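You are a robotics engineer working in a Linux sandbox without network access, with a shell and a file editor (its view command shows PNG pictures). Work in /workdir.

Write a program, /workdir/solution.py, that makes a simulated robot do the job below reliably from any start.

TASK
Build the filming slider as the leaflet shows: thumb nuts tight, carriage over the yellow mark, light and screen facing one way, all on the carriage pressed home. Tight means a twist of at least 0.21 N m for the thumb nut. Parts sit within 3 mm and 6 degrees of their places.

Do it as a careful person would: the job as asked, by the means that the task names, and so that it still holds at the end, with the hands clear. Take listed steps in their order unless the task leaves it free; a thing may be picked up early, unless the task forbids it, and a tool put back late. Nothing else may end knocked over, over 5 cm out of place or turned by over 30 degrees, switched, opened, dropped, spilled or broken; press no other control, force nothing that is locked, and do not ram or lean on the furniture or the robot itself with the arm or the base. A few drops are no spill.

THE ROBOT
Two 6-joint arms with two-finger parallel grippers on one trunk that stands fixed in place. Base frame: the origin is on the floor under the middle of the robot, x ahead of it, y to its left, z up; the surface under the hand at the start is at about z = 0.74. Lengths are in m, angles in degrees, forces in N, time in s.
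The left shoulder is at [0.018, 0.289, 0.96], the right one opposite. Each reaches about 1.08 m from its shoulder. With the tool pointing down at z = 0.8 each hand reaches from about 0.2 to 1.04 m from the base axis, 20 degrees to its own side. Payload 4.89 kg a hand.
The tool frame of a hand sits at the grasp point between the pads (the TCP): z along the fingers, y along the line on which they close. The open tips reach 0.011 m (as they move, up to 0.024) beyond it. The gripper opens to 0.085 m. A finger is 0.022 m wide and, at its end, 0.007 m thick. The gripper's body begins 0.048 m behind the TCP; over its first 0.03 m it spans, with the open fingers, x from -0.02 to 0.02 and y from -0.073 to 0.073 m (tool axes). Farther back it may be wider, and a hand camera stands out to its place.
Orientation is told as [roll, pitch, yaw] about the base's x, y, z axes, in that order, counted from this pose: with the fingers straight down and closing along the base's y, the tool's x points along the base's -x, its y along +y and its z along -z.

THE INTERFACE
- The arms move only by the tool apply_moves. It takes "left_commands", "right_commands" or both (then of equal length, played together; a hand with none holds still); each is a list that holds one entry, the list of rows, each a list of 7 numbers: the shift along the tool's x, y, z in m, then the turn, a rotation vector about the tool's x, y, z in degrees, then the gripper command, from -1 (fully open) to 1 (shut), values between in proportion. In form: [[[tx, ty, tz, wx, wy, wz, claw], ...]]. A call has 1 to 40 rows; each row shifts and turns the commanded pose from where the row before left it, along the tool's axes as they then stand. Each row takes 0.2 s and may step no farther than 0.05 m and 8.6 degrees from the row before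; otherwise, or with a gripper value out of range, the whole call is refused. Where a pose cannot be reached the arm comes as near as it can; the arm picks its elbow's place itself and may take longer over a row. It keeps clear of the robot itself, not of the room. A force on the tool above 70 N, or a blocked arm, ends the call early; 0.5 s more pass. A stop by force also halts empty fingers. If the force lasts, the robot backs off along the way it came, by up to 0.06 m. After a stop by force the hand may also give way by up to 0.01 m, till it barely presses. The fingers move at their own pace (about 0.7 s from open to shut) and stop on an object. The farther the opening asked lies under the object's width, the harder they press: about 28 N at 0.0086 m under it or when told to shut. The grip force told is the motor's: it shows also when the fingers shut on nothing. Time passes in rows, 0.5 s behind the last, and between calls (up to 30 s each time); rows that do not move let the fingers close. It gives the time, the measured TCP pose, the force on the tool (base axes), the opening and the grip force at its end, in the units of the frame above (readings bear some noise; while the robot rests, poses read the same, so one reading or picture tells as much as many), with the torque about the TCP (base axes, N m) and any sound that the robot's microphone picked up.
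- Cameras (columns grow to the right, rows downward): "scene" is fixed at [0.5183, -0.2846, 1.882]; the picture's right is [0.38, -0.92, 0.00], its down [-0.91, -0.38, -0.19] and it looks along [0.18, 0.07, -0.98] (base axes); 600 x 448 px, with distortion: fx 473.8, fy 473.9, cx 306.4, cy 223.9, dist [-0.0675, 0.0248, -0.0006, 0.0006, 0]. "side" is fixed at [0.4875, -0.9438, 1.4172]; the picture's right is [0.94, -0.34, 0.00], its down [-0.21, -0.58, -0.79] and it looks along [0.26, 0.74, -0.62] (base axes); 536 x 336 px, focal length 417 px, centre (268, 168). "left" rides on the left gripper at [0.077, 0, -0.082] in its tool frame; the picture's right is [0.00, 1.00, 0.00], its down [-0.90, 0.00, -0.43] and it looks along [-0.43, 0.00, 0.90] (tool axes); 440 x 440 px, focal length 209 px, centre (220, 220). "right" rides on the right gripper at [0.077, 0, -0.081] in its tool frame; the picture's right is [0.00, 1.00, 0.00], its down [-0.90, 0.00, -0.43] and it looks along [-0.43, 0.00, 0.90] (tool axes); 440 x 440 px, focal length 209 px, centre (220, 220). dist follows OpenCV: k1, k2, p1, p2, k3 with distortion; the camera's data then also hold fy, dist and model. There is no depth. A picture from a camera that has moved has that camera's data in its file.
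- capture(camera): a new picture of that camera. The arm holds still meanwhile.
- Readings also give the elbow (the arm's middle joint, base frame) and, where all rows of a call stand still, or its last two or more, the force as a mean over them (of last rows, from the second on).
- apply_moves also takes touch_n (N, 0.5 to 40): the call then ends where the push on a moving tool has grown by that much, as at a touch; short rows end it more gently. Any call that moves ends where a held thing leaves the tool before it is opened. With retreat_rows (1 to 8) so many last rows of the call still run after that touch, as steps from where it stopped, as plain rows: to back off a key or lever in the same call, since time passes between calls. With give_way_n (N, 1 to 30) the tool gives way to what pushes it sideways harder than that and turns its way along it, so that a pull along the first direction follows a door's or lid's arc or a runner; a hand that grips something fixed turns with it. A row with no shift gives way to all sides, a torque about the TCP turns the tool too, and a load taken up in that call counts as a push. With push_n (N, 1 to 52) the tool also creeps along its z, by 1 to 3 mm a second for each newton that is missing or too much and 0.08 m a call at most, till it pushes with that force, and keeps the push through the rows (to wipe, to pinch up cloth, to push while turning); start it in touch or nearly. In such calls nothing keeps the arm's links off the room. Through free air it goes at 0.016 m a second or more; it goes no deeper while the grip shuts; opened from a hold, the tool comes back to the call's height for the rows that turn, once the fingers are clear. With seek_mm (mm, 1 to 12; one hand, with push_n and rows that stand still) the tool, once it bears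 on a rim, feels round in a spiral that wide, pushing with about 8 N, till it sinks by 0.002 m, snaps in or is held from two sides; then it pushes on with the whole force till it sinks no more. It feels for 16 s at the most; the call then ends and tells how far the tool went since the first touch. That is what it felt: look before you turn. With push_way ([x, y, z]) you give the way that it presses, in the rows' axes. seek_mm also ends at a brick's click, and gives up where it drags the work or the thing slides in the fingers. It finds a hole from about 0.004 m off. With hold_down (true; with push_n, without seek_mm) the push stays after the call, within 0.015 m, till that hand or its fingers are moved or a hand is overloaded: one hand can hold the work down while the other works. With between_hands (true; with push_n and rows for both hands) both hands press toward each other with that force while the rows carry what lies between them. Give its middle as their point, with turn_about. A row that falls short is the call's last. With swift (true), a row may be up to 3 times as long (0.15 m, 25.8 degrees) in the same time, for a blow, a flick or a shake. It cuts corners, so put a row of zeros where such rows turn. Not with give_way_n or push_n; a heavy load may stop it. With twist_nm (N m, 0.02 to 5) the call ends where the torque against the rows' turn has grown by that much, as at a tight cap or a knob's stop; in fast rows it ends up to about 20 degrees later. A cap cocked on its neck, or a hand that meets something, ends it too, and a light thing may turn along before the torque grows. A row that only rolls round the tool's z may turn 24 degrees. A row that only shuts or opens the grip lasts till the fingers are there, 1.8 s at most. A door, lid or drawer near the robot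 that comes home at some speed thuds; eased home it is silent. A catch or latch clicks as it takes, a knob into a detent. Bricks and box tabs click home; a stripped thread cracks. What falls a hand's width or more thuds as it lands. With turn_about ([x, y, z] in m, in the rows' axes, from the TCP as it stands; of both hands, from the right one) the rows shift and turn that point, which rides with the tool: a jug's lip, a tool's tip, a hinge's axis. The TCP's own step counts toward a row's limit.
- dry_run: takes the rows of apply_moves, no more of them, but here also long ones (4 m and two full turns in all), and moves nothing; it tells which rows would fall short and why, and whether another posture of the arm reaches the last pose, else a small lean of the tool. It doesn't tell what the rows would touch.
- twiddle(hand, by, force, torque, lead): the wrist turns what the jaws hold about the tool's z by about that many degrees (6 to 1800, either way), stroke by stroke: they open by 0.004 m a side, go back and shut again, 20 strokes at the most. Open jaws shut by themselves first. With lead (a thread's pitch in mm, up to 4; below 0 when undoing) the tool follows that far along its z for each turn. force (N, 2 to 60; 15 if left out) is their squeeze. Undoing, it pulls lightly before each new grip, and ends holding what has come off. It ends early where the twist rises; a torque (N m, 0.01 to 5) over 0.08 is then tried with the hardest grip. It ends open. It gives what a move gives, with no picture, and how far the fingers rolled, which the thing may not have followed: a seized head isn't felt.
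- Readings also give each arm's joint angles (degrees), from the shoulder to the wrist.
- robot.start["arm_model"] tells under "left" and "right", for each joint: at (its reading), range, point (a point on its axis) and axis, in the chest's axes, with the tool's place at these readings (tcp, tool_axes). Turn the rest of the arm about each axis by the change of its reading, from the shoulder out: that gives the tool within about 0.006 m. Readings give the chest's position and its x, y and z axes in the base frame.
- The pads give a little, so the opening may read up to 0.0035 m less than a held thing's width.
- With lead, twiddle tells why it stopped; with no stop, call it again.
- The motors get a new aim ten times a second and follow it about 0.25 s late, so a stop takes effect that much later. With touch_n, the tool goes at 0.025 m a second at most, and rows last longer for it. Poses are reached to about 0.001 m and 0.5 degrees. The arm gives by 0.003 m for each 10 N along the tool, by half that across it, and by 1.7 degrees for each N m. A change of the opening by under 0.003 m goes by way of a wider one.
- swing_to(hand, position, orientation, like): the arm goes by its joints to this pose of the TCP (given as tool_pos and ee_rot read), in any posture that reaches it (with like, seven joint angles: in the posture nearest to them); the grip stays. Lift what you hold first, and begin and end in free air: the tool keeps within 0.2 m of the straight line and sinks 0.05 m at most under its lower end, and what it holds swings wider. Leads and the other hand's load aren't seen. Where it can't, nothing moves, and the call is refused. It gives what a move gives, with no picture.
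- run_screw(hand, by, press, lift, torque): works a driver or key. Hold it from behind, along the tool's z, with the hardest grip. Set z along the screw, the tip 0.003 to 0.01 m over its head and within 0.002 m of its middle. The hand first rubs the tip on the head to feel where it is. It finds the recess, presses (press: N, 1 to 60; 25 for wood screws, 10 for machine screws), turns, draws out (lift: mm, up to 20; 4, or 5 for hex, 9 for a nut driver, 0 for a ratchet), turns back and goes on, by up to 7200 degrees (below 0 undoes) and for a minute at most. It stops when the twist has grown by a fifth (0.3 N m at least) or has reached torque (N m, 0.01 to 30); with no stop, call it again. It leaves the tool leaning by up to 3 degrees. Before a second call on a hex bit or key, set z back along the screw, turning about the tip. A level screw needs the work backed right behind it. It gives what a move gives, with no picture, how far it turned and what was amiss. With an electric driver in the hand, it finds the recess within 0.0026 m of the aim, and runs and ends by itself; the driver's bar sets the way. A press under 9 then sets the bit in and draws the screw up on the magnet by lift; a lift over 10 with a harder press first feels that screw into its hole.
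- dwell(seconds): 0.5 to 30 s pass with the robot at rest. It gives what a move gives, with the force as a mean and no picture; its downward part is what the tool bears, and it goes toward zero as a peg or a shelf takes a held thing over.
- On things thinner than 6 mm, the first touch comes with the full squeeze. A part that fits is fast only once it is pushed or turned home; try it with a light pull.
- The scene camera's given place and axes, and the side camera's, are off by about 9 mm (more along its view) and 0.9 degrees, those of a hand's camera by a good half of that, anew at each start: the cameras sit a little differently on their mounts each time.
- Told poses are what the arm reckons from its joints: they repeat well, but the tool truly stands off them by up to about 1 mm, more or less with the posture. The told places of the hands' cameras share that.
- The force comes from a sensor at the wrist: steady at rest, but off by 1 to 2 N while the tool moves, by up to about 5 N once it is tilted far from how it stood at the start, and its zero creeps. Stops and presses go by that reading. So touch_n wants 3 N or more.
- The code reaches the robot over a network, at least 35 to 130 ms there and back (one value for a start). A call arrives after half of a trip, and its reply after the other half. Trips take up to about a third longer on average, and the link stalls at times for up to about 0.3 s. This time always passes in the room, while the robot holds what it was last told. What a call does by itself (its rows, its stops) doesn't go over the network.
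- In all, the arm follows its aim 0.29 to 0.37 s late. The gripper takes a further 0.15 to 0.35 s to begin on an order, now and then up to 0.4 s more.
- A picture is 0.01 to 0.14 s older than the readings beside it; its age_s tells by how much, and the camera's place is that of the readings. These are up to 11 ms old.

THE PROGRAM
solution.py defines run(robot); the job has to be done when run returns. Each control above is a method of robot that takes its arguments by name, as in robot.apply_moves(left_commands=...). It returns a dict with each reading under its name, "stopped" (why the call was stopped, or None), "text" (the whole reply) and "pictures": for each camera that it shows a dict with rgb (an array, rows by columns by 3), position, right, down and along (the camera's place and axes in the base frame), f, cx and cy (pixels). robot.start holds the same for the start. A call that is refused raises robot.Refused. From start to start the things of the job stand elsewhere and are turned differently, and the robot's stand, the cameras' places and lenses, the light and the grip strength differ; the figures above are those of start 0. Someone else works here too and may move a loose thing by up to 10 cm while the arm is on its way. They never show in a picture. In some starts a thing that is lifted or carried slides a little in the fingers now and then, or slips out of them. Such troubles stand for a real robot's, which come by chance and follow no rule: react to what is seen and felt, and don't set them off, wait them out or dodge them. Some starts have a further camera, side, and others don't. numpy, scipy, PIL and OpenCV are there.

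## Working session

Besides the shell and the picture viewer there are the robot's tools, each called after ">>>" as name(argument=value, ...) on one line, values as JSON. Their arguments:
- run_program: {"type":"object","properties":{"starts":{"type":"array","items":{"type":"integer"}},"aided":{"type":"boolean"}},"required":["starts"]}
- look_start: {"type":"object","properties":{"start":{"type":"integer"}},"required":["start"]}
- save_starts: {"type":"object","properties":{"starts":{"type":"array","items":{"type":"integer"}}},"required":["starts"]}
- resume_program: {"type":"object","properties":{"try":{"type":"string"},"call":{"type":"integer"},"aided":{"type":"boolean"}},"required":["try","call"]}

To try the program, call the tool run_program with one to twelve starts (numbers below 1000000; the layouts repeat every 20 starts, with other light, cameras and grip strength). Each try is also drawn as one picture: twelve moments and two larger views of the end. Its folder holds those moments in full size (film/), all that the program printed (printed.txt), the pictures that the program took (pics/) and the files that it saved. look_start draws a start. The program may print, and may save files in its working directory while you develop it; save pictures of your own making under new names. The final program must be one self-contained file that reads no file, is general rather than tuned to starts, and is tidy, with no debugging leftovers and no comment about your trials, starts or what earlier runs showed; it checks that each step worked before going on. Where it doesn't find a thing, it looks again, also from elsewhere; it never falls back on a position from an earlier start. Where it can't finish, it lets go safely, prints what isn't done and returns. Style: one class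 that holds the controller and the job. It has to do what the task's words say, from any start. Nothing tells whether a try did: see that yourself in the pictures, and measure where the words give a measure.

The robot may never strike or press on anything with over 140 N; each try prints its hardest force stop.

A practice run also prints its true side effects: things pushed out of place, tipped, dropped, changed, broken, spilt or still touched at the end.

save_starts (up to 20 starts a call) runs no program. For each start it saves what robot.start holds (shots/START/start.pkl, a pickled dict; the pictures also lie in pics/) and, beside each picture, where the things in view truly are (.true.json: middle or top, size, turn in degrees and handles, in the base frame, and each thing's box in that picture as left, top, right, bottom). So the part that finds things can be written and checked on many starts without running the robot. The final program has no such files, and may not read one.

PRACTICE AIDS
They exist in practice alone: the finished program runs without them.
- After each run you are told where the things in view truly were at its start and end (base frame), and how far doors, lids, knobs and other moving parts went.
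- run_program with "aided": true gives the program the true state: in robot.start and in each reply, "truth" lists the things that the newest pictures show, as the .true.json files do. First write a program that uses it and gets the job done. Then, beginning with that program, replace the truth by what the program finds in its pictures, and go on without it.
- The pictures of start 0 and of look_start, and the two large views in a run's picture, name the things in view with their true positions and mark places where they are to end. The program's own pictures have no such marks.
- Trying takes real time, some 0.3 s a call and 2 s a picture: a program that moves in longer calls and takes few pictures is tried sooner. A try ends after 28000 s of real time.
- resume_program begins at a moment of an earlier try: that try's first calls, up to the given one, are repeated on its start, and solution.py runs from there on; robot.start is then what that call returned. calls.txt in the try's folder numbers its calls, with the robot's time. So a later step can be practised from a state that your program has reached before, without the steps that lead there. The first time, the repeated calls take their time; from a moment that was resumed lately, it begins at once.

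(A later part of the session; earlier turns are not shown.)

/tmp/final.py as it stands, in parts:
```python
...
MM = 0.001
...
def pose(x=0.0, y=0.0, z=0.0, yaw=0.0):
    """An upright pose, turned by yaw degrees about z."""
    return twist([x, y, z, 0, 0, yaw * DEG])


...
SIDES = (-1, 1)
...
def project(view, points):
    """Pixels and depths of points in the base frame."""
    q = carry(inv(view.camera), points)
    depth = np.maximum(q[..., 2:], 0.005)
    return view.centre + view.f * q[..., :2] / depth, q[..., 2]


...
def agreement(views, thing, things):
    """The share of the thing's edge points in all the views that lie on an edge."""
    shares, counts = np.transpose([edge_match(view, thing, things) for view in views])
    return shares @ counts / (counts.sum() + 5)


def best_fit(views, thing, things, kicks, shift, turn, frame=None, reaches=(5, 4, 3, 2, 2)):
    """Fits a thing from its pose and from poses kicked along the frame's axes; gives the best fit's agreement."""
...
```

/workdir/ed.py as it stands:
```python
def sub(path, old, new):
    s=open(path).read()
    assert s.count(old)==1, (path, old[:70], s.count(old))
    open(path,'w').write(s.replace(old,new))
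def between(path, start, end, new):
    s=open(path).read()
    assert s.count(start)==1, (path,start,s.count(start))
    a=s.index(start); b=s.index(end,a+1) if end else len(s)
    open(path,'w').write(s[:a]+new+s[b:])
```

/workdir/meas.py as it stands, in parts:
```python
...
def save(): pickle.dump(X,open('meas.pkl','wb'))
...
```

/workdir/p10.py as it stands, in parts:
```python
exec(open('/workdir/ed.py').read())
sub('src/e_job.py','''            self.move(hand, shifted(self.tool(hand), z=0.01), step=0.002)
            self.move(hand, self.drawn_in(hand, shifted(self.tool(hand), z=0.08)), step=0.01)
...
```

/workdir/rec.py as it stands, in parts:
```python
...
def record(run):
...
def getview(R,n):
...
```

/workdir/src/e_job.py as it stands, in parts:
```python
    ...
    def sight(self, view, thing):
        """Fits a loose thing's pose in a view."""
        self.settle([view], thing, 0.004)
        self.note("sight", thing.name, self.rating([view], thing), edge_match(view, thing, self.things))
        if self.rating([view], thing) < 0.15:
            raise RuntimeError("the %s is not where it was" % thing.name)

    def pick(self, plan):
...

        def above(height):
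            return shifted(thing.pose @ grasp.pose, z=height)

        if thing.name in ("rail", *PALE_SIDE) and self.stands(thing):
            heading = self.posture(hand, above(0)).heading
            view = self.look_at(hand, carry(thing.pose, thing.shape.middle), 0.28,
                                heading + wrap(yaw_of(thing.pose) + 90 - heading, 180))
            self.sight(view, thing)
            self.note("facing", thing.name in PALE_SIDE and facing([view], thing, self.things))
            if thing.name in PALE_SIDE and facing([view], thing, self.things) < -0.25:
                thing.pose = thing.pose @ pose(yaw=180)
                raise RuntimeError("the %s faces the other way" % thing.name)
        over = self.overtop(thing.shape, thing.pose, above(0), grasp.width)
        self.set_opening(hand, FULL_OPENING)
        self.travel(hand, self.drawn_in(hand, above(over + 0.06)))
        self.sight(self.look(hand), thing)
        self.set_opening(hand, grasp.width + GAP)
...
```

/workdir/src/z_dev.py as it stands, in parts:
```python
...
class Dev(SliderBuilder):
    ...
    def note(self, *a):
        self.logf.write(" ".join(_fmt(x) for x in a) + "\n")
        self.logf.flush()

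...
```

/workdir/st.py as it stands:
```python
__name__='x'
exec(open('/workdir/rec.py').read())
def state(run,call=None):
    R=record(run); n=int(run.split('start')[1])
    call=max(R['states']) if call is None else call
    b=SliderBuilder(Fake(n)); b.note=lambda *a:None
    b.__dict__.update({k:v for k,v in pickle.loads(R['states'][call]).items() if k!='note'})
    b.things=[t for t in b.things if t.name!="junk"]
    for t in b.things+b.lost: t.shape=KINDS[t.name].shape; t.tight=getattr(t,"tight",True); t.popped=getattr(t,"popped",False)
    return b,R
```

```bash
cd /workdir && python3 mkfinal.py /workdir/solution.py && cp solution.py final_v1.py && for d in runs/029_*; do echo "== $d"; grep -E "^(tight|final|REGRIP|CAUGHT|SLID|MISHAP|RELAY|DRAG)" $d/log.txt | cut -c1-175 | sed -E 's/stopped.*rose to the torque/rose to the torque/' ; done
```

```text
1959 lines; long: []
used once: ['run', '__init__']
== runs/029_start60
SLID 0.03637
tight the twist at the wrist rose to the torque asked for [-0.13 0.04 0.57 | -0.00 0.00 -0.00]
tight the twist at the wrist rose to the torque asked for [0.61 -0.60 0.65 | 0.00 0.00 0.00]
SLID 0.06904
RELAY light left (-75.22 30 1.473e-12) (-90 30 0) (0 180 30 -1.5) 1.563 (0.8886 -0.06911) (0 0 1)
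SLID 0.03151
SLID 0.03074
REGRIP riser right (-5.285 52.5 0) (1 0 52.5 3) 3.08
final 0.0004498 (1 1) (0.6829 0.686 0.5378 0.9678 0.9314 0.845 0.8113 0.8656 0.8643 0.9382 0.9975 0.823 0.5363 0.8289 0.9392 0.6843 0.8368)
== runs/029_start62
SLID 0.04884
tight the twist at the wrist rose to the torque asked for [-0.05 -0.33 -0.67 | 0.00 -0.00 -0.00]
tight the twist at the wrist rose to the torque asked for [0.16 -0.73 1.00 | 0.00 0.00 -0.00]
MISHAP the bar slipped out of the fingers 
MISHAP the bar slipped out of the fingers 
SLID 0.04835
REGRIP riser right (0.2262 -52.5 0) (1 0 307.5 3) 3.08
final -0.0006851 (1 1) (0.7664 0.6067 0.6817 0.9597 0.9353 0.8494 0.8547 0.7116 0.8885 0.9829 0.9983 0.8105 0.7107 0.8585 0.8736 0.7965 0.8456)
== runs/029_start63
SLID 0.04665
SLID 0.04802
SLID 0.04742
tight the twist at the wrist rose to the torque asked for [0.06 -0.37 0.16 | 0.00 0.00 0.00]
tight the twist at the wrist rose to the torque asked for [0.22 -0.05 0.03 | 0.00 0.00 0.00]
SLID 0.05461
REGRIP riser left (-5.222 52.5 0) (1 0 52.5 3) 3.08
final -0.0009806 (1 1) (0.7485 0.735 0.5494 0.9328 0.9353 0.8866 0.7507 0.8037 0.8738 0.9681 0.9763 0.8753 0.604 0.9044 0.9741 0.8645 0.9085)
== runs/029_start65
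tight the twist at the wrist rose to the torque asked for [-0.16 0.10 -0.55 | -0.00 -0.00 0.00]
tight the twist at the wrist rose to the torque asked for [0.37 -0.63 0.33 | 0.00 0.00 -0.00]
SLID 0.03256
REGRIP riser right (-2.616 52.5 0) (1 0 52.5 3) 3.08
final 0.001022 (1 1) (0.7817 0.508 0.4648 0.9231 0.8622 0.7315 0.7458 0.871 0.8064 0.9255 0.9821 0.7276 0.5685 0.8752 0.8713 0.8517 0.8443)
== runs/029_start67
SLID 0.04208
SLID 0.03336
tight the twist at the wrist rose to the torque asked for [-0.05 -0.24 0.64 | 0.00 0.00 0.00]
tight the twist at the wrist rose to the torque asked for [0.53 -0.40 1.09 | 0.00 0.00 -0.00]
REGRIP riser right (3.13 52.5 0) (1 0 52.5 3) 3.08
final 0.0001826 (1 1) (0.8382 0.5464 0.5717 0.9425 0.9086 0.7991 0.8431 0.8946 0.8514 0.9701 0.9561 0.7769 0.5512 0.9351 0.9182 0.7158 0.7461)
== runs/029_start70
SLID 0.03759
tight the twist at the wrist rose to the torque asked for [-0.48 -0.09 -0.25 | 0.00 -0.00 0.00]
tight the twist at the wrist rose to the torque asked for [0.69 -0.66 0.97 | 0.00 0.00 -0.00]
SLID 0.04047
final 0.0006425 (1 1) (0.589 0.5049 0.4995 0.9485 0.8654 0.7238 0.6915 0.7622 0.8309 0.7998 0.924 0.7344 0.3342 0.706 0.8338 0.8374 0.9567)
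== runs/029_start72
SLID 0.05072
SLID 0.0419
tight the twist at the wrist rose to the torque asked for [-0.28 0.22 -0.25 | -0.00 -0.00 0.00]
tight the twist at the wrist rose to the torque asked for [0.15 -0.20 0.70 | -0.00 0.00 -0.00]
SLID 0.04574
SLID 0.03303
SLID 0.05164
SLID 0.04064
SLID 0.04331
final -0.003127 (1 1) (0.662 0.5923 0.3774 0.9312 0.8389 0.6874 0.7022 0.7952 0.8018 0.9534 0.942 0.7146 0.3891 0.8577 0.8784 0.8061 0.8834)
REGRIP riser right (0.7674 52.11 -0.05232) (1 0 52.5 3) 3.08
final -0.001608 (1 1) (0.754 0.5189 0.4211 0.9435 0.8877 0.7689 0.7457 0.8075 0.7995 0.9225 0.8998 0.7455 0.4711 0.8477 0.8782 0.8146 0.8559)
== runs/029_start73
SLID 0.03615
tight the twist at the wrist rose to the torque asked for [-0.03 -0.75 -0.90 | 0.00 -0.00 0.00]
tight the twist at the wrist rose to the torque asked for [0.12 -0.37 0.91 | 0.00 0.00 -0.00]
RELAY cradle right (0.004971 2.967e-12 -2.076e-13) (-90 7.017e-15 0) (1 180 0 -1.5) 3 (0.5504 -0.3967) (0 0 1)
REGRIP riser right (-4.895 -52.5 0) (1 0 307.5 3) 3.08
final -0.0002126 (1 1) (0.7678 0.6642 0.5311 0.913 0.7303 0.7844 0.7436 0.7794 0.8204 0.88 0.9915 0.7547 0.397 0.9478 0.7873 0.6623 0.5443)
== runs/029_start74
MISHAP the saddle is not where it was 
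tight the twist at the wrist rose to the torque asked for [-0.18 0.22 -0.38 | -0.00 -0.00 0.00]
tight the twist at the wrist rose to the torque asked for [0.62 -0.73 0.97 | 0.00 0.00 -0.00]
SLID 0.0551
SLID 0.04308
SLID 0.03788
REGRIP riser right (1.797 52.5 0) (1 0 52.5 3) 3.08
final 0.00125 (1 1) (0.804 0.6376 0.5224 0.9537 0.9338 0.8308 0.8047 0.8905 0.8652 0.8759 0.9962 0.7927 0.5694 0.913 0.8719 0.8081 0.8562)
== runs/029_start76
CAUGHT [-0.54 8.49 4.16 | -0.20 -1.48 -2.88] ()
CAUGHT [-3.67 6.04 4.09 | 0.66 1.28 -2.00] ()
CAUGHT [0.16 8.64 3.67 | -0.59 -1.30 -2.70] ()
CAUGHT [-2.72 -1.07 4.46 | -0.37 0.49 -0.52] ()
SLID 0.03472
CAUGHT [1.30 -0.69 4.69 | 0.01 -0.10 -0.43] ()
CAUGHT [3.91 4.53 3.33 | 0.55 0.42 -1.89] ()
MISHAP the rail does not go on 
MISHAP the clamp is not where it was 
tight the twist at the wrist rose to the torque asked for [-0.11 0.00 -0.04 | 0.00 -0.00 -0.00]
tight the twist at the wrist rose to the torque asked for [0.41 -0.37 0.59 | 0.00 0.00 -0.00]
SLID 0.03391
REGRIP riser right (-1.912 52.5 0) (1 0 52.5 3) 3.08
final -0.000606 (1 1) (0.8114 0.761 0.6386 0.9526 0.9236 0.8272 0.8871 0.8529 0.827 0.9768 1 0.8432 0.6188 0.8922 0.8927 0.7123 0.8938)
== runs/029_start78
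SLID 0.05117
SLID 0.04401
MISHAP the nut is not where it was 
tight the twist at the wrist rose to the torque asked for [-0.04 -0.07 0.07 | 0.00 0.00 -0.00]
tight the twist at the wrist rose to the torque asked for [0.60 -0.70 0.55 | 0.00 0.00 0.00]
MISHAP the riser slipped out of the fingers 
SLID 0.05525
RELAY bar right (-1.365 -3.845e-14 -2.064e-12) (90 7.017e-15 0) (1 0 0 3) 8.925 (0.5321 -0.2794) (0 0 1)
SLID 0.04582
SLID 0.03109
REGRIP riser right (0.5517 52.5 0) (1 0 52.5 3) 3.08
final -0.0003346 (1 1) (0.7186 0.7666 0.5357 0.9507 0.9041 0.8159 0.8097 0.8231 0.7982 0.8732 0.9886 0.7938 0.4281 0.9371 0.8023 0.7266 0.7963)
== runs/029_start79
SLID 0.04374
tight the twist at the wrist rose to the torque asked for [0.06 -0.23 -0.14 | 0.00 0.00 0.00]
tight the twist at the wrist rose to the torque asked for [0.66 -0.49 -0.22 | 0.00 0.00 0.00]
MISHAP the phone slipped out of the fingers 
RELAY phone right (-74.99 21.96 14.3) (90 -67.5 3.508e-15) (6 180 202.5 -3.5) 27.56 (0.589 -0.4129) (-1 0 6.123e-17)
SLID 0.037
RELAY phone right (-1.325 -52.5 -9.317e-13) (90 37.5 0) (0 0 37.5 9) 1.5 (0.6242 -0.4129) (0 0 1)
SLID 0.04137
REGRIP riser right (-0.301 52.5 0) (1 0 52.5 3) 3.08
final 0.0005827 (1 1) (0.7323 0.5795 0.6204 0.9381 0.8419 0.8055 0.7484 0.7367 0.8491 0.9031 0.9561 0.7604 0.5094 0.7859 0.9343 0.7331 0.8612)
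```

```bash
cd /workdir && awk '/STEP rail/{n++} n>=1' runs/029_start76/log.txt | awk '/STEP rail/{c++} {print}' | grep -n "" | sed -n 1,175p | grep -v -E "hold |held |near |gauge|: *bed " | cut -c1-165 | sed -n 20,120p
```

```text
20:   #100 203.5 apply r 5  (0.4821 -0.1103 0.805) F (-0.3 -0.5 -1.2) T (0.05 -0.08 -0.01) w 0.0148 30.5 
21:   #101 206.5 apply r 11  (0.6132 -0.0502 0.8343) F (-0.4 -0.6 -0.1) T (0.07 -0.07 0.02) w 0.0148 30.9 
22:   #102 208.1 apply r 5 {'touch_n': 5} (0.6137 -0.0512 0.8245) F (-0.4 -0.1 -0.4) T (0 -0.07 0.03) w 0.0148 31.2 
23:   #103 look right 
31:hover [0.33 0.41 34.12 | -0.10 -0.20 0.19]
32:   #104 210.6 apply r 7 {'touch_n': 5} (0.6133 -0.0511 0.8077) F (-0.8 -0.2 -0.3) T (0 -0.1 0) w 0.0148 30.6 
33:   #105 look right 
38:hover [0.32 0.09 17.17 | -0.01 0.19 0.36]
39:   #106 212.1 apply r 3 {'touch_n': 5} (0.6132 -0.0511 0.8055) F (-0.2 -0.2 -0.1) T (0.04 -0.04 0.01) w 0.0148 30.6 
41:   #107 218.1 apply r 27 {'touch_n': 3.5} (0.6132 -0.0511 0.7925) F (-0.1 0.2 -0.6) T (-0.05 -0.03 0) w 0.0148 30.4 
42:down [0.27 -0.02 1.98 | -0.01 0.29 0.26] ()
43:   #108 219.4 apply r 3  (0.6132 -0.0511 0.7921) F (0.5 0.6 -0.5) T (-0.07 0.05 -0.01) w 0.0148 30.6 
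44:   #109 220.7 apply r 3  (0.6131 -0.0511 0.7908) F (-0.2 0.1 0.3) T (-0.15 -0.06 -0.01) w 0.0148 30.8 
45:   #110 221.9 apply r 3  (0.6132 -0.0511 0.7908) F (-0.8 -0.3 4) T (-0.29 -0.03 -0.08) w 0.0148 30.7 
46:pressed True 4.1 [0.41 -0.02 0.27 | -0.01 -0.01 0.26] ()
47:   #111 224.3 apply r 2  (0.613 -0.0512 0.7908) F (0 -0.3 -0.2) T (0.04 0.01 0) w 0.0256 0.1 
48:   #112 225.5 apply r 3  (0.6132 -0.051 0.8179) F (-0.4 -0.5 0) T (0.05 -0.04 0) w 0.0256 0 
49:   #113 227.2 apply r 5  (0.6124 -0.0504 0.8579) F (-0.2 -0.1 -0.3) T (0.02 -0.04 0) w 0.0851 0 
50:   #114 look right 
53:placed rail [-0.02 -0.10 -0.65 | 0.01 0.07 0.20] (0.9523 156)
54:CHECKPOINT 114
55:STEP rail right (86.67 2.109e-12 -3.344e-15) 8.225
56:   #115 231.9 apply r 17  (0.4146 -0.122 0.9303) F (-0.2 0.1 -0.1) T (-0.01 -0.03 0.03) w 0.0851 0 
57:   #116 look right 
58:sight rail 0.5385 (0.8269 169)
59:facing False
60:   #117 236.3 apply r 17  (0.4423 -0.1232 0.8525) F (-0.3 -0.1 0.5) T (0 -0.03 0.02) w 0.0851 0 
61:   #118 look right 
62:sight rail 0.5756 (0.923 151)
63:   #119 238.6 apply r 7  (0.4413 -0.1204 0.7925) F (-0.3 -0.2 0.3) T (0.02 -0.08 0.02) w 0.0264 0 
64:   #120 look right 
65:sight rail 0.5505 (0.9773 114)
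66:   #121 239.6 apply r 1  (0.4416 -0.121 0.7875) F (0 -0.2 0.6) T (0.03 0.01 0.03) w 0.0264 0.1 
67:   #122 241.1 apply r 4 {'touch_n': 7} (0.4415 -0.12 0.7701) F (0.1 -0.6 0.2) T (0.09 0.01 -0.01) w 0.0264 0.1 
68:   #123 242.0 apply r 1  (0.4419 -0.1208 0.7713) F (-0.1 -0.1 0.2) T (0 -0.02 0.03) w 0.0264 0.1 
69:   #124 243.5 apply r 2  (0.4419 -0.1209 0.7699) F (-0.2 -0.8 0.2) T (0.11 -0.06 0.03) w 0.0148 30.8 
70:   #125 look right 
71:match (0.9085 80)
72:grasped 0.0148 [0.00 0.35 -0.00 | 0.00 -0.00 -0.18] [-0.34 -0.22 0.30 | 0.10 -0.20 -0.09]
73:   #126 245.2 apply r 5  (0.4415 -0.1209 0.8057) F (-0.5 0.1 -1.3) T (-0.04 -0.07 0.01) w 0.0148 30.8 
74:   #127 248.1 apply r 11  (0.5571 -0.0475 0.8353) F (0.2 -0.8 -0.2) T (0.08 0.03 0.03) w 0.0148 30.8 
75:   #128 249.8 apply r 5 {'touch_n': 5} (0.5574 -0.0487 0.8242) F (-0.2 0 -0.3) T (0.02 -0.03 0.06) w 0.0148 30.8 
76:   #129 look right 
84:hover [0.54 -0.10 33.53 | 0.13 0.22 0.17]
85:   #130 252.1 apply r 6 {'touch_n': 5} (0.5577 -0.049 0.8089) F (0.1 0 0) T (-0.02 0.02 0.02) w 0.0148 30.7 
86:   #131 look right 
91:hover [0.79 -0.04 18.46 | -0.37 0.01 0.22]
92:   #132 253.5 apply r 3 {'touch_n': 5} (0.5575 -0.0477 0.8055) F (0 -0.1 -0.7) T (0 0 0) w 0.0148 30.4 
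94:   #133 254.6 apply r 2 {'touch_n': 5} (0.5575 -0.0482 0.8044) F (-0.5 -0.2 -0.7) T (0.01 -0.08 0) w 0.0148 31 
96:   #134 258.6 apply r 25 {'touch_n': 3.5} (0.5581 -0.0483 0.7978) F (-0.9 -0.5 1.5) T (0.25 -0.17 -0.01) w 0.0148 30.2 stopped in row 17 (right hand): the force o
97:down [0.03 0.48 7.36 | -0.07 0.11 0.12] ()
98:   #135 259.9 apply r 3  (0.5581 -0.0482 0.7974) F (-1.1 -0.3 1.6) T (0.32 -0.14 0.03) w 0.0148 30.8 
99:   #136 261.2 apply r 3  (0.5578 -0.0478 0.7971) F (-1.2 -1.2 1.9) T (0.39 -0.11 -0.04) w 0.0148 30.8 
100:   #137 262.5 apply r 3  (0.5579 -0.0479 0.7962) F (-0.5 -0.4 1.6) T (0.3 -0.06 0) w 0.0148 30.8 
101:   #138 263.8 apply r 3  (0.5579 -0.0479 0.796) F (-0.8 -0.8 3.2) T (0.33 -0.1 0.01) w 0.0148 30.2 
102:   #139 265.0 apply r 3  (0.5579 -0.0478 0.796) F (-1.5 -1.1 5.4) T (0.29 -0.09 0.01) w 0.0148 30.2 
103:   #140 266.3 apply r 3  (0.5579 -0.0478 0.796) F (-2.7 1.2 7.5) T (0.22 -0.06 -0.01) w 0.0148 30.9 
104:   #141 267.6 apply r 3  (0.558 -0.0478 0.796) F (-2.4 -1.9 9.9) T (0.26 -0.05 -0.02) w 0.0148 30.7 
105:pressed False 10.6 [-0.47 0.36 5.56 | -0.07 0.11 0.12] ()
107:      >  (the right tool went since the first touch: [0.0082, 0.0004, -0.0012])
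108:CAUGHT [-0.54 8.49 4.16 | -0.20 -1.48 -2.88] ()
109:   #143 283.3 apply r 5  (0.5665 -0.0464 0.8027) F (0.1 -0.8 -0.9) T (0.1 0 0.02) w 0.0148 31.2 
110:   #144 285.0 apply r 5 {'touch_n': 5} (0.5578 -0.0476 0.8024) F (0.5 -0.4 -0.5) T (0.05 0.08 0) w 0.0148 30.8 
111:   #145 look right 
119:hover [-0.09 0.04 12.07 | -0.16 -0.22 0.20]
120:   #146 286.7 apply r 3 {'touch_n': 5} (0.5576 -0.0475 0.7987) F (0.3 -0.4 0) T (0.05 0.05 0.03) w 0.0148 31.1 
122:   #147 289.7 apply r 14 {'touch_n': 3.5} (0.5574 -0.048 0.7958) F (-0.2 -0.7 0) T (0.17 -0.04 0) w 0.0148 31.4 stopped in row 12 (right hand): the force on the 
123:down [0.33 -0.25 5.47 | 0.04 -0.22 0.10] ()
124:   #148 290.9 apply r 3  (0.5574 -0.0482 0.7958) F (-0.3 -0.7 2.9) T (-0.24 -0.02 0.08) w 0.0148 30.7 
125:   #149 292.2 apply r 3  (0.5574 -0.0482 0.7958) F (0 -0.3 3) T (-0.29 0 0.06) w 0.0148 30.6 
126:   #150 293.5 apply r 3  (0.5574 -0.0483 0.7957) F (-0.6 -1 5.5) T (0.07 -0.01 -0.09) w 0.0148 31.2 
127:   #151 294.8 apply r 3  (0.5575 -0.0482 0.7957) F (-1.1 -1 7.4) T (-0.1 -0.01 0.12) w 0.0148 31 
128:   #152 296.0 apply r 3  (0.5576 -0.0482 0.7957) F (-1.4 -1.8 9) T (0.26 0 0.03) w 0.0148 30.8 
129:   #153 297.3 apply r 3  (0.5577 -0.0481 0.7957) F (-1.9 -1.9 10) T (0.09 0 -0.14) w 0.0148 30.9 
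130:   #154 298.6 apply r 3  (0.5578 -0.048 0.7957) F (-3.2 -2.4 13.9) T (-0.19 0 -0.05) w 0.0148 30.8 
131:pressed False 13.9 [0.13 0.10 5.37 | -0.06 0.18 0.10] ()
132:   #155 315.5 apply r 3 {'push_n': 9, 'seek_mm': 3} (0.5635 -0.0449 0.7944) F (-3.5 0.2 8.1) T (-0.05 0.02 -0.04) w 0.0148 30.2 
133:      >  (the right tool went since the first touch: [0.0055, 0.0028, -0.0012])
134:CAUGHT [-3.67 6.04 4.09 | 0.66 1.28 -2.00] ()
135:   #156 317.1 apply r 5  (0.5638 -0.045 0.799) F (-0.3 -0.4 -0.6) T (0.03 -0.05 0.01) w 0.0148 31 
136:   #157 318.6 apply r 4 {'touch_n': 5} (0.5592 -0.0476 0.8023) F (-0.3 -0.4 -1.1) T (0.04 -0.04 -0.01) w 0.0148 30.6 
137:   #158 look right 
142:hover [-0.25 0.82 11.87 | 0.04 -0.01 0.00]
143:   #159 320.0 apply r 3 {'touch_n': 5} (0.5581 -0.048 0.7998) F (-0.4 -0.4 -0.7) T (0.13 -0.06 0.02) w 0.0148 30.5 
145:   #160 323.2 apply r 16 {'touch_n': 3.5} (0.5584 -0.0481 0.7955) F (-0.8 -0.5 1.1) T (0.31 -0.09 -0.03) w 0.0148 30.9 stopped in row 13 (right hand): the force 
146:down [0.19 0.85 5.07 | -0.16 0.19 0.00] ()
147:   #161 324.5 apply r 3  (0.5584 -0.048 0.7953) F (-1 -0.3 2.2) T (0.3 -0.11 -0.03) w 0.0148 31 
148:   #162 325.8 apply r 3  (0.5584 -0.0479 0.7953) F (-0.9 -0.4 2.6) T (0.27 -0.08 -0.03) w 0.0148 30.7 
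149:   #163 327.0 apply r 3  (0.5585 -0.0479 0.7953) F (-1.3 -1.1 4.9) T (0.29 -0.04 -0.01) w 0.0148 31 
150:   #164 328.3 apply r 3  (0.5585 -0.0478 0.7952) F (-2 -1.3 7.1) T (0.28 -0.06 -0.03) w 0.0148 30.9 
151:   #165 329.6 apply r 3  (0.5585 -0.0478 0.7952) F (-2.6 -1.5 9.7) T (0.24 -0.06 -0.04) w 0.0148 31.4 
152:pressed False 10.4 [-0.07 0.94 4.77 | -0.16 0.09 0.00] ()
154:      >  (the right tool went since the first touch: [0.0078, 0.0001, -0.0012])
155:CAUGHT [0.16 8.64 3.67 | -0.59 -1.30 -2.70] ()
156:   #167 342.5 apply r 5  (0.5668 -0.047 0.8016) F (-0.7 -0.4 -0.8) T (0.04 -0.13 0.01) w 0.0148 31.3 
157:   #168 344.2 apply r 5 {'touch_n': 5} (0.557 -0.0473 0.8024) F (-0.5 -0.1 -1.2) T (0.03 -0.07 0.03) w 0.0148 30.5 
158:   #169 look right 
166:hover [-0.45 -0.07 11.85 | -0.07 -0.11 -0.02]
167:   #170 345.9 apply r 3 {'touch_n': 5} (0.5564 -0.0476 0.7992) F (0 -0.5 0.4) T (-0.05 -0.11 0.11) w 0.0148 30.6 
169:   #171 347.0 apply r 2 {'touch_n': 5} (0.5566 -0.0477 0.7981) F (-0.2 -0.5 -0.2) T (-0.01 -0.07 0.04) w 0.0148 30.9 
171:   #172 348.1 apply r 2 {'touch_n': 5} (0.5564 -0.0481 0.7971) F (-1 -0.3 0.5) T (-0.18 -0.07 -0.04) w 0.0148 30.9 
```

```bash
cd /workdir && grep -E "^(found rail|review rail|sight rail|hunt|located|MISHAP|STEP rail|placed rail)" runs/029_start76/log.txt | cut -c1-150; python3 rec.py 029_start76 90 116 N=760 cols=2; grep -E "look" runs/029_start76/log.txt | sed -n 20,36p | tr '\n' ' '
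```

```text
found rail 0.6406
found rail 0.4949
STEP rail right (86.7 -4.558e-12 -9.235e-15) 8.214
sight rail 0.686 (0.9854 168)
sight rail 0.611 (0.9695 149)
sight rail 0.4859 (0.9398 114)
placed rail [-0.02 -0.10 -0.65 | 0.01 0.07 0.20] (0.9523 156)
STEP rail right (86.67 2.109e-12 -3.344e-15) 8.225
sight rail 0.5385 (0.8269 169)
sight rail 0.5756 (0.923 151)
sight rail 0.5505 (0.9773 114)
MISHAP the rail does not go on 
review rail 0.5355
STEP rail right (86.38 1.834e-12 -6.026e-15) 8.22
sight rail 0.574 (0.8348 169)
sight rail 0.6394 (0.9734 142)
sight rail 0.5162 (0.9268 112)
placed rail [-0.01 -0.23 -0.35 | 0.03 0.30 0.05] (0.9519 156)
MISHAP the clamp is not where it was 
hunt clamp 0.6954 (0.4581 -0.4258 0.7405) (0.4489 -0.3764 0.7405)
located 0.755 0.901 (0.4584 -0.4252 0.7466) (-2.659e-16 -5.807e-15 1) -2.024e-13
   #60 look left     #62 look left     #64 look left     #69 look left     #73 look left     #75 look left     #87 look left     #90 look right     #92 look right     #94 look right     #99 look right     #103 look right     #105 look right     #114 look right     #116 look right     #118 look right     #120 look right  
```

View /workdir/v/r.png

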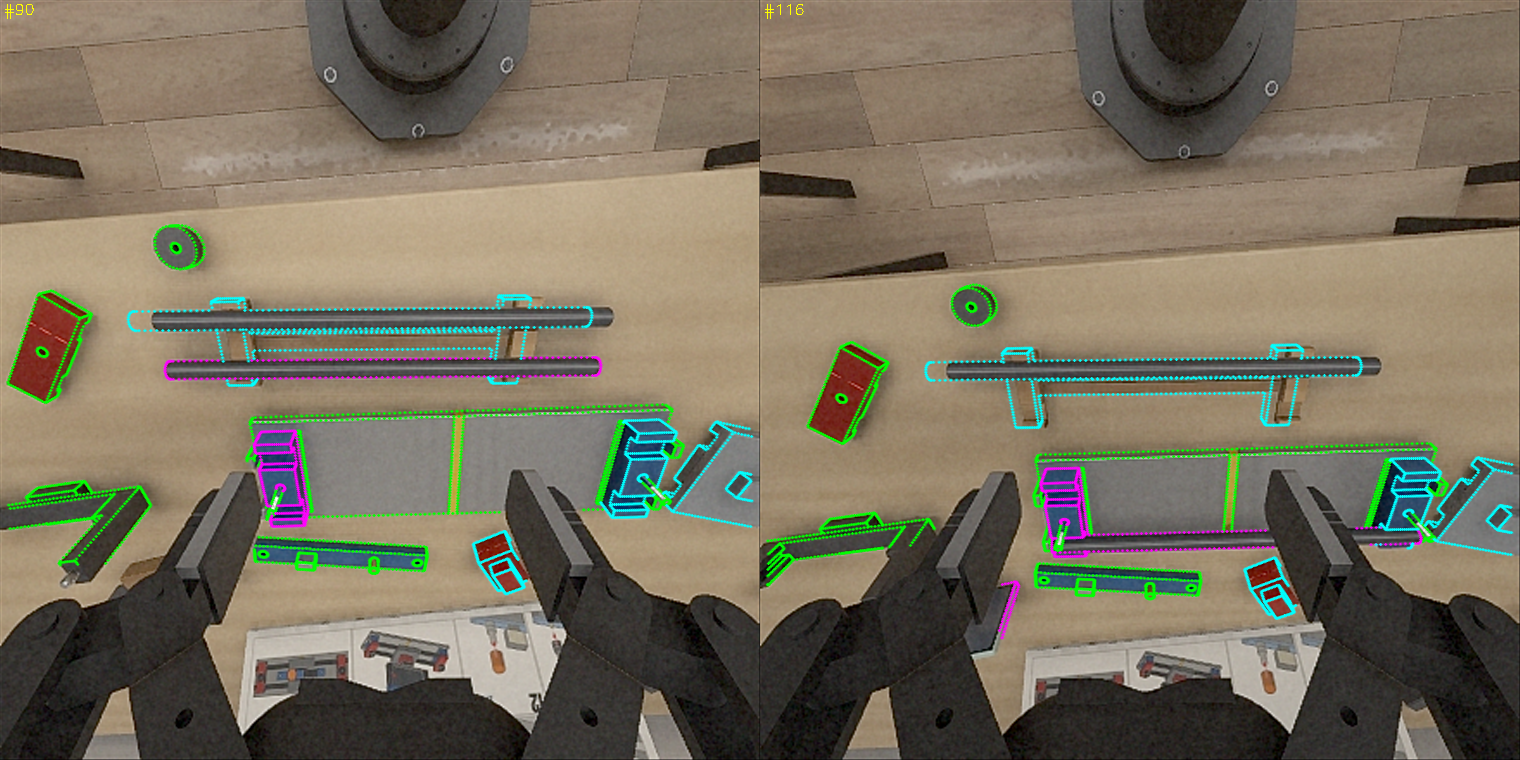

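```bash
cd /workdir && cat > p11.py <<'EOF'
exec(open('/workdir/ed.py').read())
sub('src/e_job.py','''            self.sight(view, thing)
            self.note("facing"''','''            lengthwise = [(s * far * MM, 0, 0, 0, 0, 0) for far in range(8, 41, 8) for s in SIDES]
            best_fit([view], thing, self.things, lengthwise * (thing.name == "rail"), (5, 5, 0), (0, 0, 6))
            self.sight(view, thing)
            self.note("facing"''')
EOF
python3 p11.py
cat > t31.py <<'EOF'
exec(open('st.py').read())
import re
for d in sorted(glob.glob('/workdir/runs/02[79]*')):
    run=os.path.basename(d); R=record(run); want=False; out=[]
    for l in open(d+'/log.txt'):
        if l.startswith('STEP rail'): want=True
        m=re.match(r'   #(\d+) look',l)
        if m and want:
            want=False; v,things=getview(R,int(m.group(1)))
            t=min((t for t in things if t.name=='rail' and t.pose[2,3]<0.75),key=lambda t:norm(project(v,t.pose[:3,3])[0]-(220,205)))
            T0=t.pose; s0=agreement([v],t,things); res=[]
            for err in (0,0.006,-0.013,0.021,-0.035):
                t.pose=T0@pose(err)
                s=best_fit([v],t,things,[(s*far*MM,0,0,0,0,0) for far in range(8,41,8) for s in SIDES],(5,5,0),(0,0,6))
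                res.append('%.1f'%((inv(T0)@t.pose)[0,3]*1000))
            out.append('%.2f>%.2f %s'%(s0,s,' '.join(res)))
    print(run,' | '.join(out))
EOF
python3 t31.py
```

```text
027_start41 0.95>0.95 0.0 0.4 -0.3 0.3 -0.1 | 0.95>0.92 0.4 0.9 -1.2 0.7 -1.1
027_start43 0.94>0.94 0.0 0.8 -0.4 0.6 -0.2 | 0.90>0.88 0.1 -0.2 0.6 0.7 -0.3
027_start44 0.93>0.90 -0.1 1.2 1.1 1.2 -0.5 | 0.92>0.89 0.2 -0.4 0.8 1.0 -0.5
027_start45 0.97>0.97 0.0 0.4 -0.2 0.2 -0.1 | 0.95>0.95 -0.0 0.3 -0.2 0.1 -0.1
027_start46 0.94>0.94 0.0 0.3 -0.1 0.1 -0.0 | 0.95>0.95 -0.0 0.1 -0.1 0.1 -0.0
027_start48 0.94>0.94 0.0 0.2 -0.1 0.1 -0.0 | 0.93>0.93 0.0 0.2 -0.1 0.1 -0.0 | 0.97>0.97 0.0 0.1 -0.0 0.1 -0.0
027_start49 0.95>0.94 0.0 0.3 -0.1 0.1 -0.0 | 0.97>0.97 0.0 0.3 -0.1 0.1 -0.0
027_start51 0.97>0.97 -0.0 0.8 -0.7 0.4 -0.4 | 0.95>0.95 0.0 -0.1 -0.5 -0.2 -0.2
027_start52 0.92>0.90 0.2 -1.2 -1.3 -1.2 -1.2 | 0.93>0.89 0.2 -0.9 -1.1 0.8 -1.0
027_start55 0.93>0.93 0.0 0.2 -0.0 0.1 -0.0 | 0.97>0.97 0.0 0.3 -0.1 0.1 -0.0
027_start56 0.95>0.95 0.0 0.3 -0.2 0.1 -0.1 | 0.79>0.92 -8.1 -7.6 -8.5 -7.7 -8.3
027_start57 0.93>0.93 0.0 0.4 -0.1 0.1 -0.0 | 0.93>0.93 -0.0 0.2 -0.1 0.1 -0.0
029_start60 0.97>0.97 0.0 0.2 -0.1 0.1 -0.0 | 0.97>0.97 0.0 -0.0 -0.1 0.1 -0.0
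029_start62 0.93>0.93 -0.0 0.3 -0.3 0.2 -0.1 | 0.94>0.94 -0.0 0.4 -0.2 0.2 -0.1
029_start63 0.96>0.95 0.0 0.6 -0.4 0.5 -0.2 | 0.97>0.96 0.0 0.6 -0.4 0.6 -0.2
029_start65 0.95>0.95 -0.0 0.2 -0.1 0.1 -0.0 | 0.92>0.92 0.0 0.3 -0.2 0.1 -0.1
029_start67 0.91>0.89 0.8 1.0 -1.5 -1.5 -1.5 | 0.91>0.91 0.1 -1.8 -1.9 0.2 -1.8
029_start70 0.94>0.93 0.1 0.5 -1.4 0.3 -1.2 | 0.92>0.91 -0.0 -0.8 -1.1 -1.0 -1.0
029_start72 0.92>0.91 -0.3 1.8 -0.5 1.8 -0.4 | 0.91>0.90 -0.2 -0.6 -0.7 -0.6 -0.6
029_start73 0.95>0.95 0.0 0.2 -0.1 0.1 -0.0 | 0.92>0.92 -0.0 0.2 -0.1 0.1 -0.0
029_start74 0.95>0.95 0.0 0.2 -0.1 0.1 -0.0 | 0.92>0.92 0.0 0.3 -0.2 0.2 -0.1
029_start76 0.96>0.95 0.0 0.7 -0.3 0.5 -0.1 | 0.80>0.94 -15.7 -15.5 -15.6 -15.6 -15.8 | 0.81>0.91 -4.9 -5.1 -5.2 -5.1 -5.6
029_start78 0.95>0.95 -0.0 0.2 -0.1 0.1 -0.0 | 0.93>0.93 -0.0 0.3 -0.2 0.1 -0.1
029_start79 0.91>0.89 0.0 -1.0 -1.3 -1.1 -1.1 | 0.94>0.93 -0.1 -0.5 -0.8 0.5 -0.6
```

```bash
cd /workdir && for d in runs/029_* runs/027_*; do awk -v d=$(basename $d) '/^STEP|^REGRIP/{step=$1" "$2" "$3} /^   #/{p2=p1; p1=prev; prev=$0} /^      >.*pop/{print d, step; print "     " substr(p1,4,140); print "     " substr(prev,4,140), substr($0,8,40)}' $d/log.txt; done | cut -c1-200
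```

```text
029_start60 STEP cradle right
     #328 937.5 apply r 3  (0.7941 -0.127 0.8402) F (-0.1 -0.8 2.8) T (0.06 -0.02 0.02) w 0.036 39.2 
     #329 938.9 apply r 3  (0.7938 -0.1273 0.839) F (-0.8 -1.1 3) T (-0.03 -0.06 0.01) w 0.036 38    (heard: snap, pop)
029_start62 STEP bar right
     #456 1208.4 apply r 3  (0.5865 -0.1445 0.9336) F (1.2 1.1 0.8) T (0.15 -0.18 0) w 0.0239 32.5 
     #457 1209.9 apply r 2  (0.5863 -0.1459 0.9335) F (0.2 0.1 0.1) T (0.01 0.01 -0.04) w 0.0351 0.1    (heard: pop)
029_start63 STEP cradle right
     #351 936.2 apply r 3  (0.5942 -0.0214 0.8403) F (-0.1 -0.9 3.1) T (0.08 -0.04 0.04) w 0.036 36.6 
     #352 937.5 apply r 3  (0.5939 -0.0217 0.8391) F (-0.9 -1.4 3) T (0.06 -0.06 0.05) w 0.036 37    (heard: snap, pop)
029_start65 STEP light right
     #435 1084.7 apply r 3 {'touch_n': 5} (0.6625 -0.1404 0.9832) F (-0.8 -1 -0.5) T (0.15 -0.13 0) w 0.0221 44.2 
     #436 1091.2 apply r 29 {'touch_n': 3.5} (0.6628 -0.1401 0.9694) F (-0.5 0.3 0.5) T (0.21 -0.05 0.01) w 0.0221 44.1    (heard: pop)
029_start67 STEP cradle right
     #334 907.2 apply r 3  (0.6966 -0.081 0.8414) F (-0.4 1.5 3.6) T (-0.2 -0.14 0.01) w 0.0361 38.3 
     #335 908.5 apply r 3  (0.6963 -0.0811 0.8404) F (-0.6 0.8 4.1) T (-0.23 -0.15 0.01) w 0.0361 38.3    (heard: snap, pop)
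029_start73 STEP light right
     #439 1115.8 apply r 3 {'touch_n': 5} (0.6339 -0.1429 0.9842) F (1.1 0.1 0) T (-0.03 0.16 0.02) w 0.022 29.9 
     #440 1122.5 apply r 30 {'touch_n': 3.5} (0.6347 -0.1426 0.97) F (1 0.4 -0.4) T (0.07 0.19 0.03) w 0.022 29.9    (heard: pop)
029_start74 STEP cradle right
     #388 1029.7 apply r 3  (0.6491 -0.1601 0.843) F (0.2 -0.5 2.1) T (0.11 0.12 0) w 0.036 29.5 
     #389 1031.0 apply r 3  (0.6489 -0.1601 0.8421) F (-0.2 -0.2 0.9) T (0.1 0.15 -0.02) w 0.036 29.6    (heard: snap, pop)
029_start76 STEP light left
     #550 1393.0 apply l 2 {'touch_n': 5} (0.5852 -0.0184 0.9821) F (-0.1 1 -1.8) T (-0.11 -0.03 -0.02) w 0.022 30.8 
     #551 1399.0 apply l 25 {'touch_n': 3.5} (0.5858 -0.0178 0.9698) F (-0.2 1.1 -1.8) T (-0.05 -0.1 -0.03) w 0.022 30.4 stopped in row 25 (left    (heard: pop, snap)
029_start78 STEP bar right
     #485 1209.8 apply r 3  (0.7092 -0.1657 0.9314) F (0.4 1.3 0.8) T (-0.16 0.03 0.01) w 0.0239 43.9 
     #486 1211.0 apply r 3  (0.7092 -0.1659 0.9308) F (0.1 0.6 2) T (-0.08 -0.02 0.02) w 0.0239 43.8    (heard: snap, pop)
029_start79 STEP light left
     #503 1315.0 apply l 3  (0.6014 -0.0156 0.9645) F (-0.1 1 1.2) T (-0.03 -0.14 0) w 0.0559 29.5 
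     #504 1316.5 apply l 2  (0.6012 -0.0155 0.9639) F (-0.3 0.3 -1.3) T (-0.07 -0.07 -0.01) w 0.0668 0.1    (heard: pop)
027_start41 STEP cradle right
     #352 1011.9 apply r 3  (0.7498 -0.036 0.8403) F (-0.1 -1.3 3.1) T (0.18 -0.01 0.02) w 0.0361 31.6 
     #353 1013.2 apply r 3  (0.7496 -0.0363 0.8392) F (-0.2 -0.9 2.9) T (0.1 -0.05 0.03) w 0.0361 31    (heard: snap, pop)
027_start43 STEP light right
     #458 1307.5 apply r 2 {'touch_n': 5} (0.5971 0.0188 0.9824) F (0.4 0.6 -0.1) T (-0.02 0.11 0.03) w 0.022 21 
     #459 1313.8 apply r 28 {'touch_n': 3.5} (0.5971 0.0196 0.9692) F (0.4 0.1 0.3) T (0.06 0.11 0.03) w 0.022 20.9    (heard: pop)
027_start44 STEP light left
     #557 1408.5 apply l 25 {'touch_n': 3.5} (0.6408 0.0206 0.9686) F (-0.3 -2.2 -1.5) T (0.24 0.1 -0.02) w 0.022 40.7 stopped in row 25 (left ha
     #558 1410.2 apply l 2  (0.6409 0.0207 0.9697) F (0.4 -1.2 -0.1) T (0.19 0.08 -0.01) w 0.0328 0    (heard: pop)
027_start44 REGRIP cradle left
     #629 1555.8 apply l 2  (0.6432 -0.1029 0.8991) F (-0.3 -2.2 0.4) T (0.3 -0.02 -0.04) w 0.024 40.6 
     #630 1556.8 apply l 1  (0.6424 -0.104 0.8986) F (0.5 -1.5 1.3) T (0.29 0.06 -0.03) w 0.024 40.6    (heard: pop)
027_start46 STEP cradle right
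     #327 942.8 apply r 3  (0.6208 -0.0623 0.8402) F (-0.3 -0.8 3.2) T (0.05 -0.03 0.01) w 0.0359 44.7 
     #328 944.1 apply r 3  (0.6208 -0.0626 0.8392) F (-0.5 -1.1 3.9) T (-0.01 0.03 0) w 0.0359 44.9    (heard: snap, pop)
027_start48 STEP cradle right
     #375 1064.2 apply r 3  (0.6198 -0.0444 0.8394) F (0.5 -0.8 2.3) T (0.11 0.14 -0.01) w 0.036 42.6 
     #376 1065.6 apply r 3  (0.6196 -0.0446 0.8386) F (0.9 -1 1) T (0.05 0.21 -0.01) w 0.036 42.9    (heard: snap, pop)
027_start51 STEP bar left
     #448 1212.3 apply l 25 {'touch_n': 3.5} (0.8145 -0.027 0.9351) F (0 -1 2.9) T (-0.03 -0.04 -0.01) w 0.0239 37 
     #449 1213.7 apply l 3  (0.8145 -0.0272 0.9339) F (0.1 -0.6 1.9) T (-0.02 -0.08 -0.02) w 0.0239 36.8    (heard: snap, pop)
027_start52 STEP cradle right
     #357 946.9 apply r 3  (0.6763 -0.0143 0.8401) F (-0.5 0.4 3.7) T (-0.04 -0.13 0) w 0.036 35.3 
     #358 948.2 apply r 3  (0.676 -0.0141 0.8393) F (-0.9 -0.3 2.3) T (0 -0.18 0) w 0.036 36.2    (heard: snap, pop)
027_start55 STEP cradle right
     #355 1011.7 apply r 3  (0.7361 -0.1197 0.8415) F (1.5 0 2.4) T (0.03 0.2 -0.02) w 0.0358 44.2 
     #356 1013.1 apply r 3  (0.7361 -0.1194 0.8409) F (1 -0.4 3.3) T (0.08 0.17 -0.01) w 0.0358 44.2    (heard: snap, pop)
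027_start57 STEP cradle right
     #361 988.0 apply r 3  (0.7323 -0.0915 0.8426) F (1 -0.4 3.1) T (0.13 0.12 -0.02) w 0.036 27.9 
     #362 989.4 apply r 3  (0.7321 -0.0918 0.8418) F (1.1 0 1.4) T (0.08 0.12 -0.03) w 0.036 27.9    (heard: snap, pop)
```

```bash
cd /workdir && for n in phone carriage; do echo $n; for d in runs/029_* runs/027_* runs/024_* runs/023_* runs/022_* runs/017_*; do awk -v n=$n '/^STEP/{step=$2} /^pressed True/{if(step==n) printf "%s(%s) ", $3,$6}' $d/log.txt; done; echo; done; ls runs/029_start79 runs/029_start79/film | head -40
```

```text
phone
4.1(-2.73) 1.8(0.85) 3.9(0.29) 4.4(-0.01) 1.7(0.42) 4.1(0.67) 3.4(0.24) 4(0.22) 4.2(0.29) 3.7(0.49) 4.5(0.50) 3.7(3.25) 3.9(0.27) 1.7(0.67) 1.7(1.14) 4.2(0.51) 4(0.15) 2.1(2.87) 4.2(0.04) 4.5(-0.11) 4.3(0.01) 2.5(0.67) 2.2(1.64) 1.8(0.73) 2.3(0.53) 2.1(0.59) 1.7(0.07) 3.6(0.46) 1.6(1.90) 1.8(0.41) 4(0.06) 4.2(0.41) 3.1(0.43) 1.6(0.63) 4.1(0.17) 
carriage
1.9(-0.69) 1.6(0.03) 1.7(0.63) 3(-0.70) 4.8(0.52) 4.8(0.04) 2(0.06) 2.1(-0.06) 1.9(-0.09) 1.8(0.07) 1.6(-0.12) 2.1(0.81) 3.9(0.30) 4.7(0.23) 2(0.24) 2.5(0.45) 4.7(-0.74) 4(0.42) 4.8(-0.37) 2.3(-0.17) 2.1(-0.01) 1.7(-0.09) 4(0.04) 2.1(0.36) 2.3(-0.12) 2.5(-0.86) 2.3(0.55) 2(0.01) 2.4(0.98) 4.5(0.71) 4.1(0.36) 4.4(-0.05) 4.6(0.03) 4.3(0.03) 4.4(-0.31) 
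runs/029_start79:
calls.txt
film
film.png
log.txt
pics
printed.txt
record.pkl
solution.py

runs/029_start79/film:
00_0s.png
01_43s.png
02_98s.png
03_139s.png
04_202s.png
05_254s.png
06_351s.png
07_535s.png
08_832s.png
09_1170s.png
10_1297s.png
11_1449s.png
```

View /workdir/runs/029_start79/film.png

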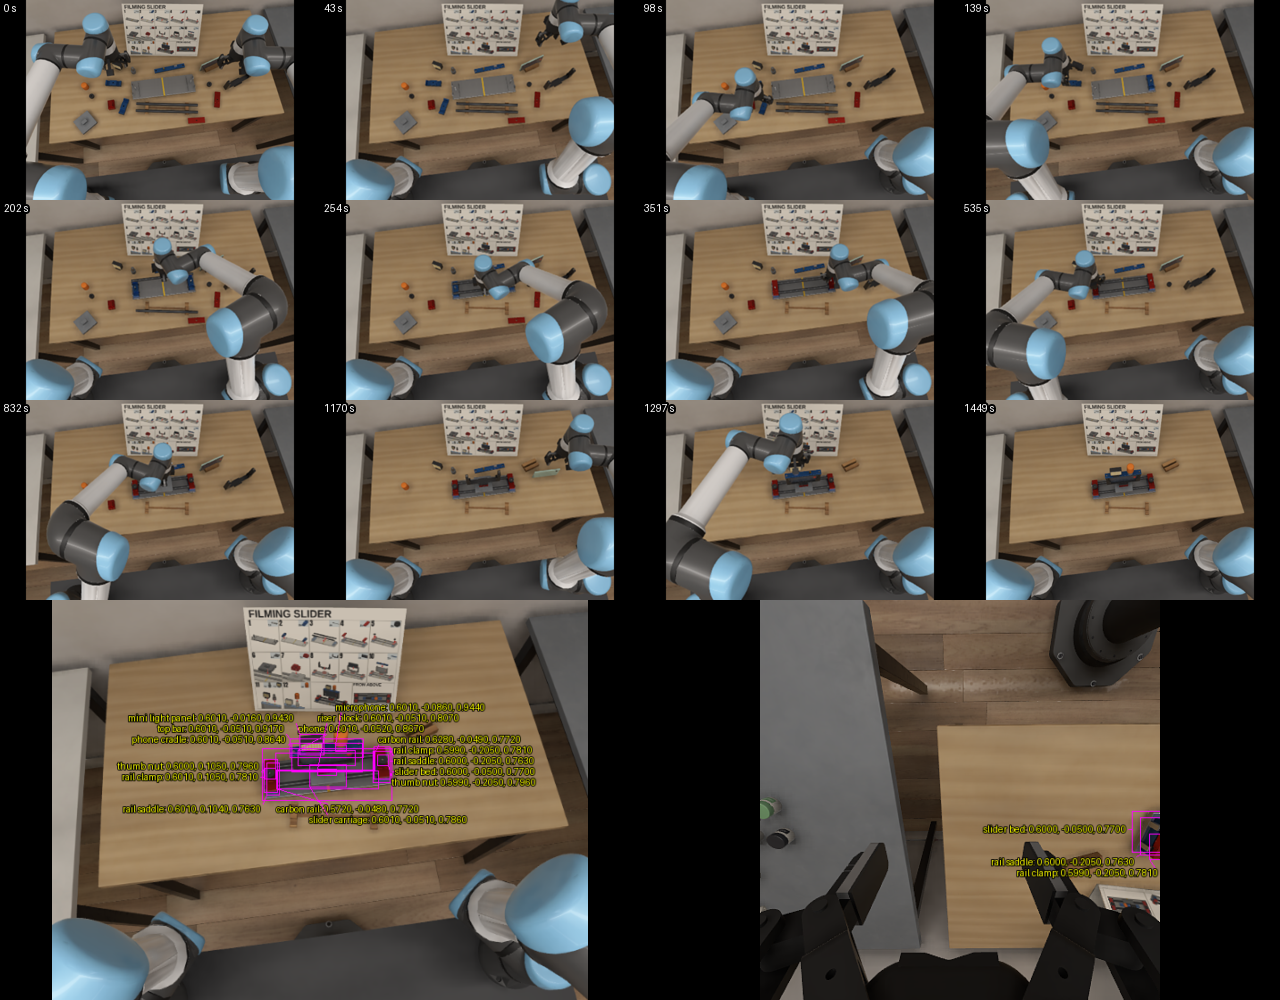

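```bash
cd /workdir && cat > fin.py <<'EOF'
# contact sheet of the last hand picture of each run
import sys,glob,os
from PIL import Image, ImageDraw
import numpy as np
ims=[]
for pat in sys.argv[1:]:
  for d in sorted(glob.glob('/workdir/runs/%s*'%pat)):
    fs=[f for f in glob.glob(d+'/pics/*.png') if 'left' in f or 'right' in f]
    f=max(fs,key=lambda f:int(os.path.basename(f).split('_')[0]))
    im=Image.open(f).convert('RGB').rotate(180).crop((90,100,350,330)).resize((416,368),Image.LANCZOS)
    im=Image.fromarray((255*(np.array(im)/255.)**0.7).astype(np.uint8))
    ImageDraw.Draw(im).text((4,4),os.path.basename(d),fill=(255,255,0)); ims.append(np.array(im))
while len(ims)%4: ims.append(np.zeros_like(ims[0]))
Image.fromarray(np.vstack([np.hstack(ims[i:i+4]) for i in range(0,len(ims),4)])).save('/workdir/v/fin.png')
EOF
python3 fin.py 029; ls -t v | head -60 | tr '\n' ' '; ls /workdir/*.png /workdir/v/*leaf* 2>/dev/null
```

```text
fin.png r.png a.png r1.png b.txt a.txt r2.png leaf.png sv2.png sv0.png f.png cal18.png cal16.png cal0.png s0.png b.png all1.png all0.png /workdir/v/leaf.png
```

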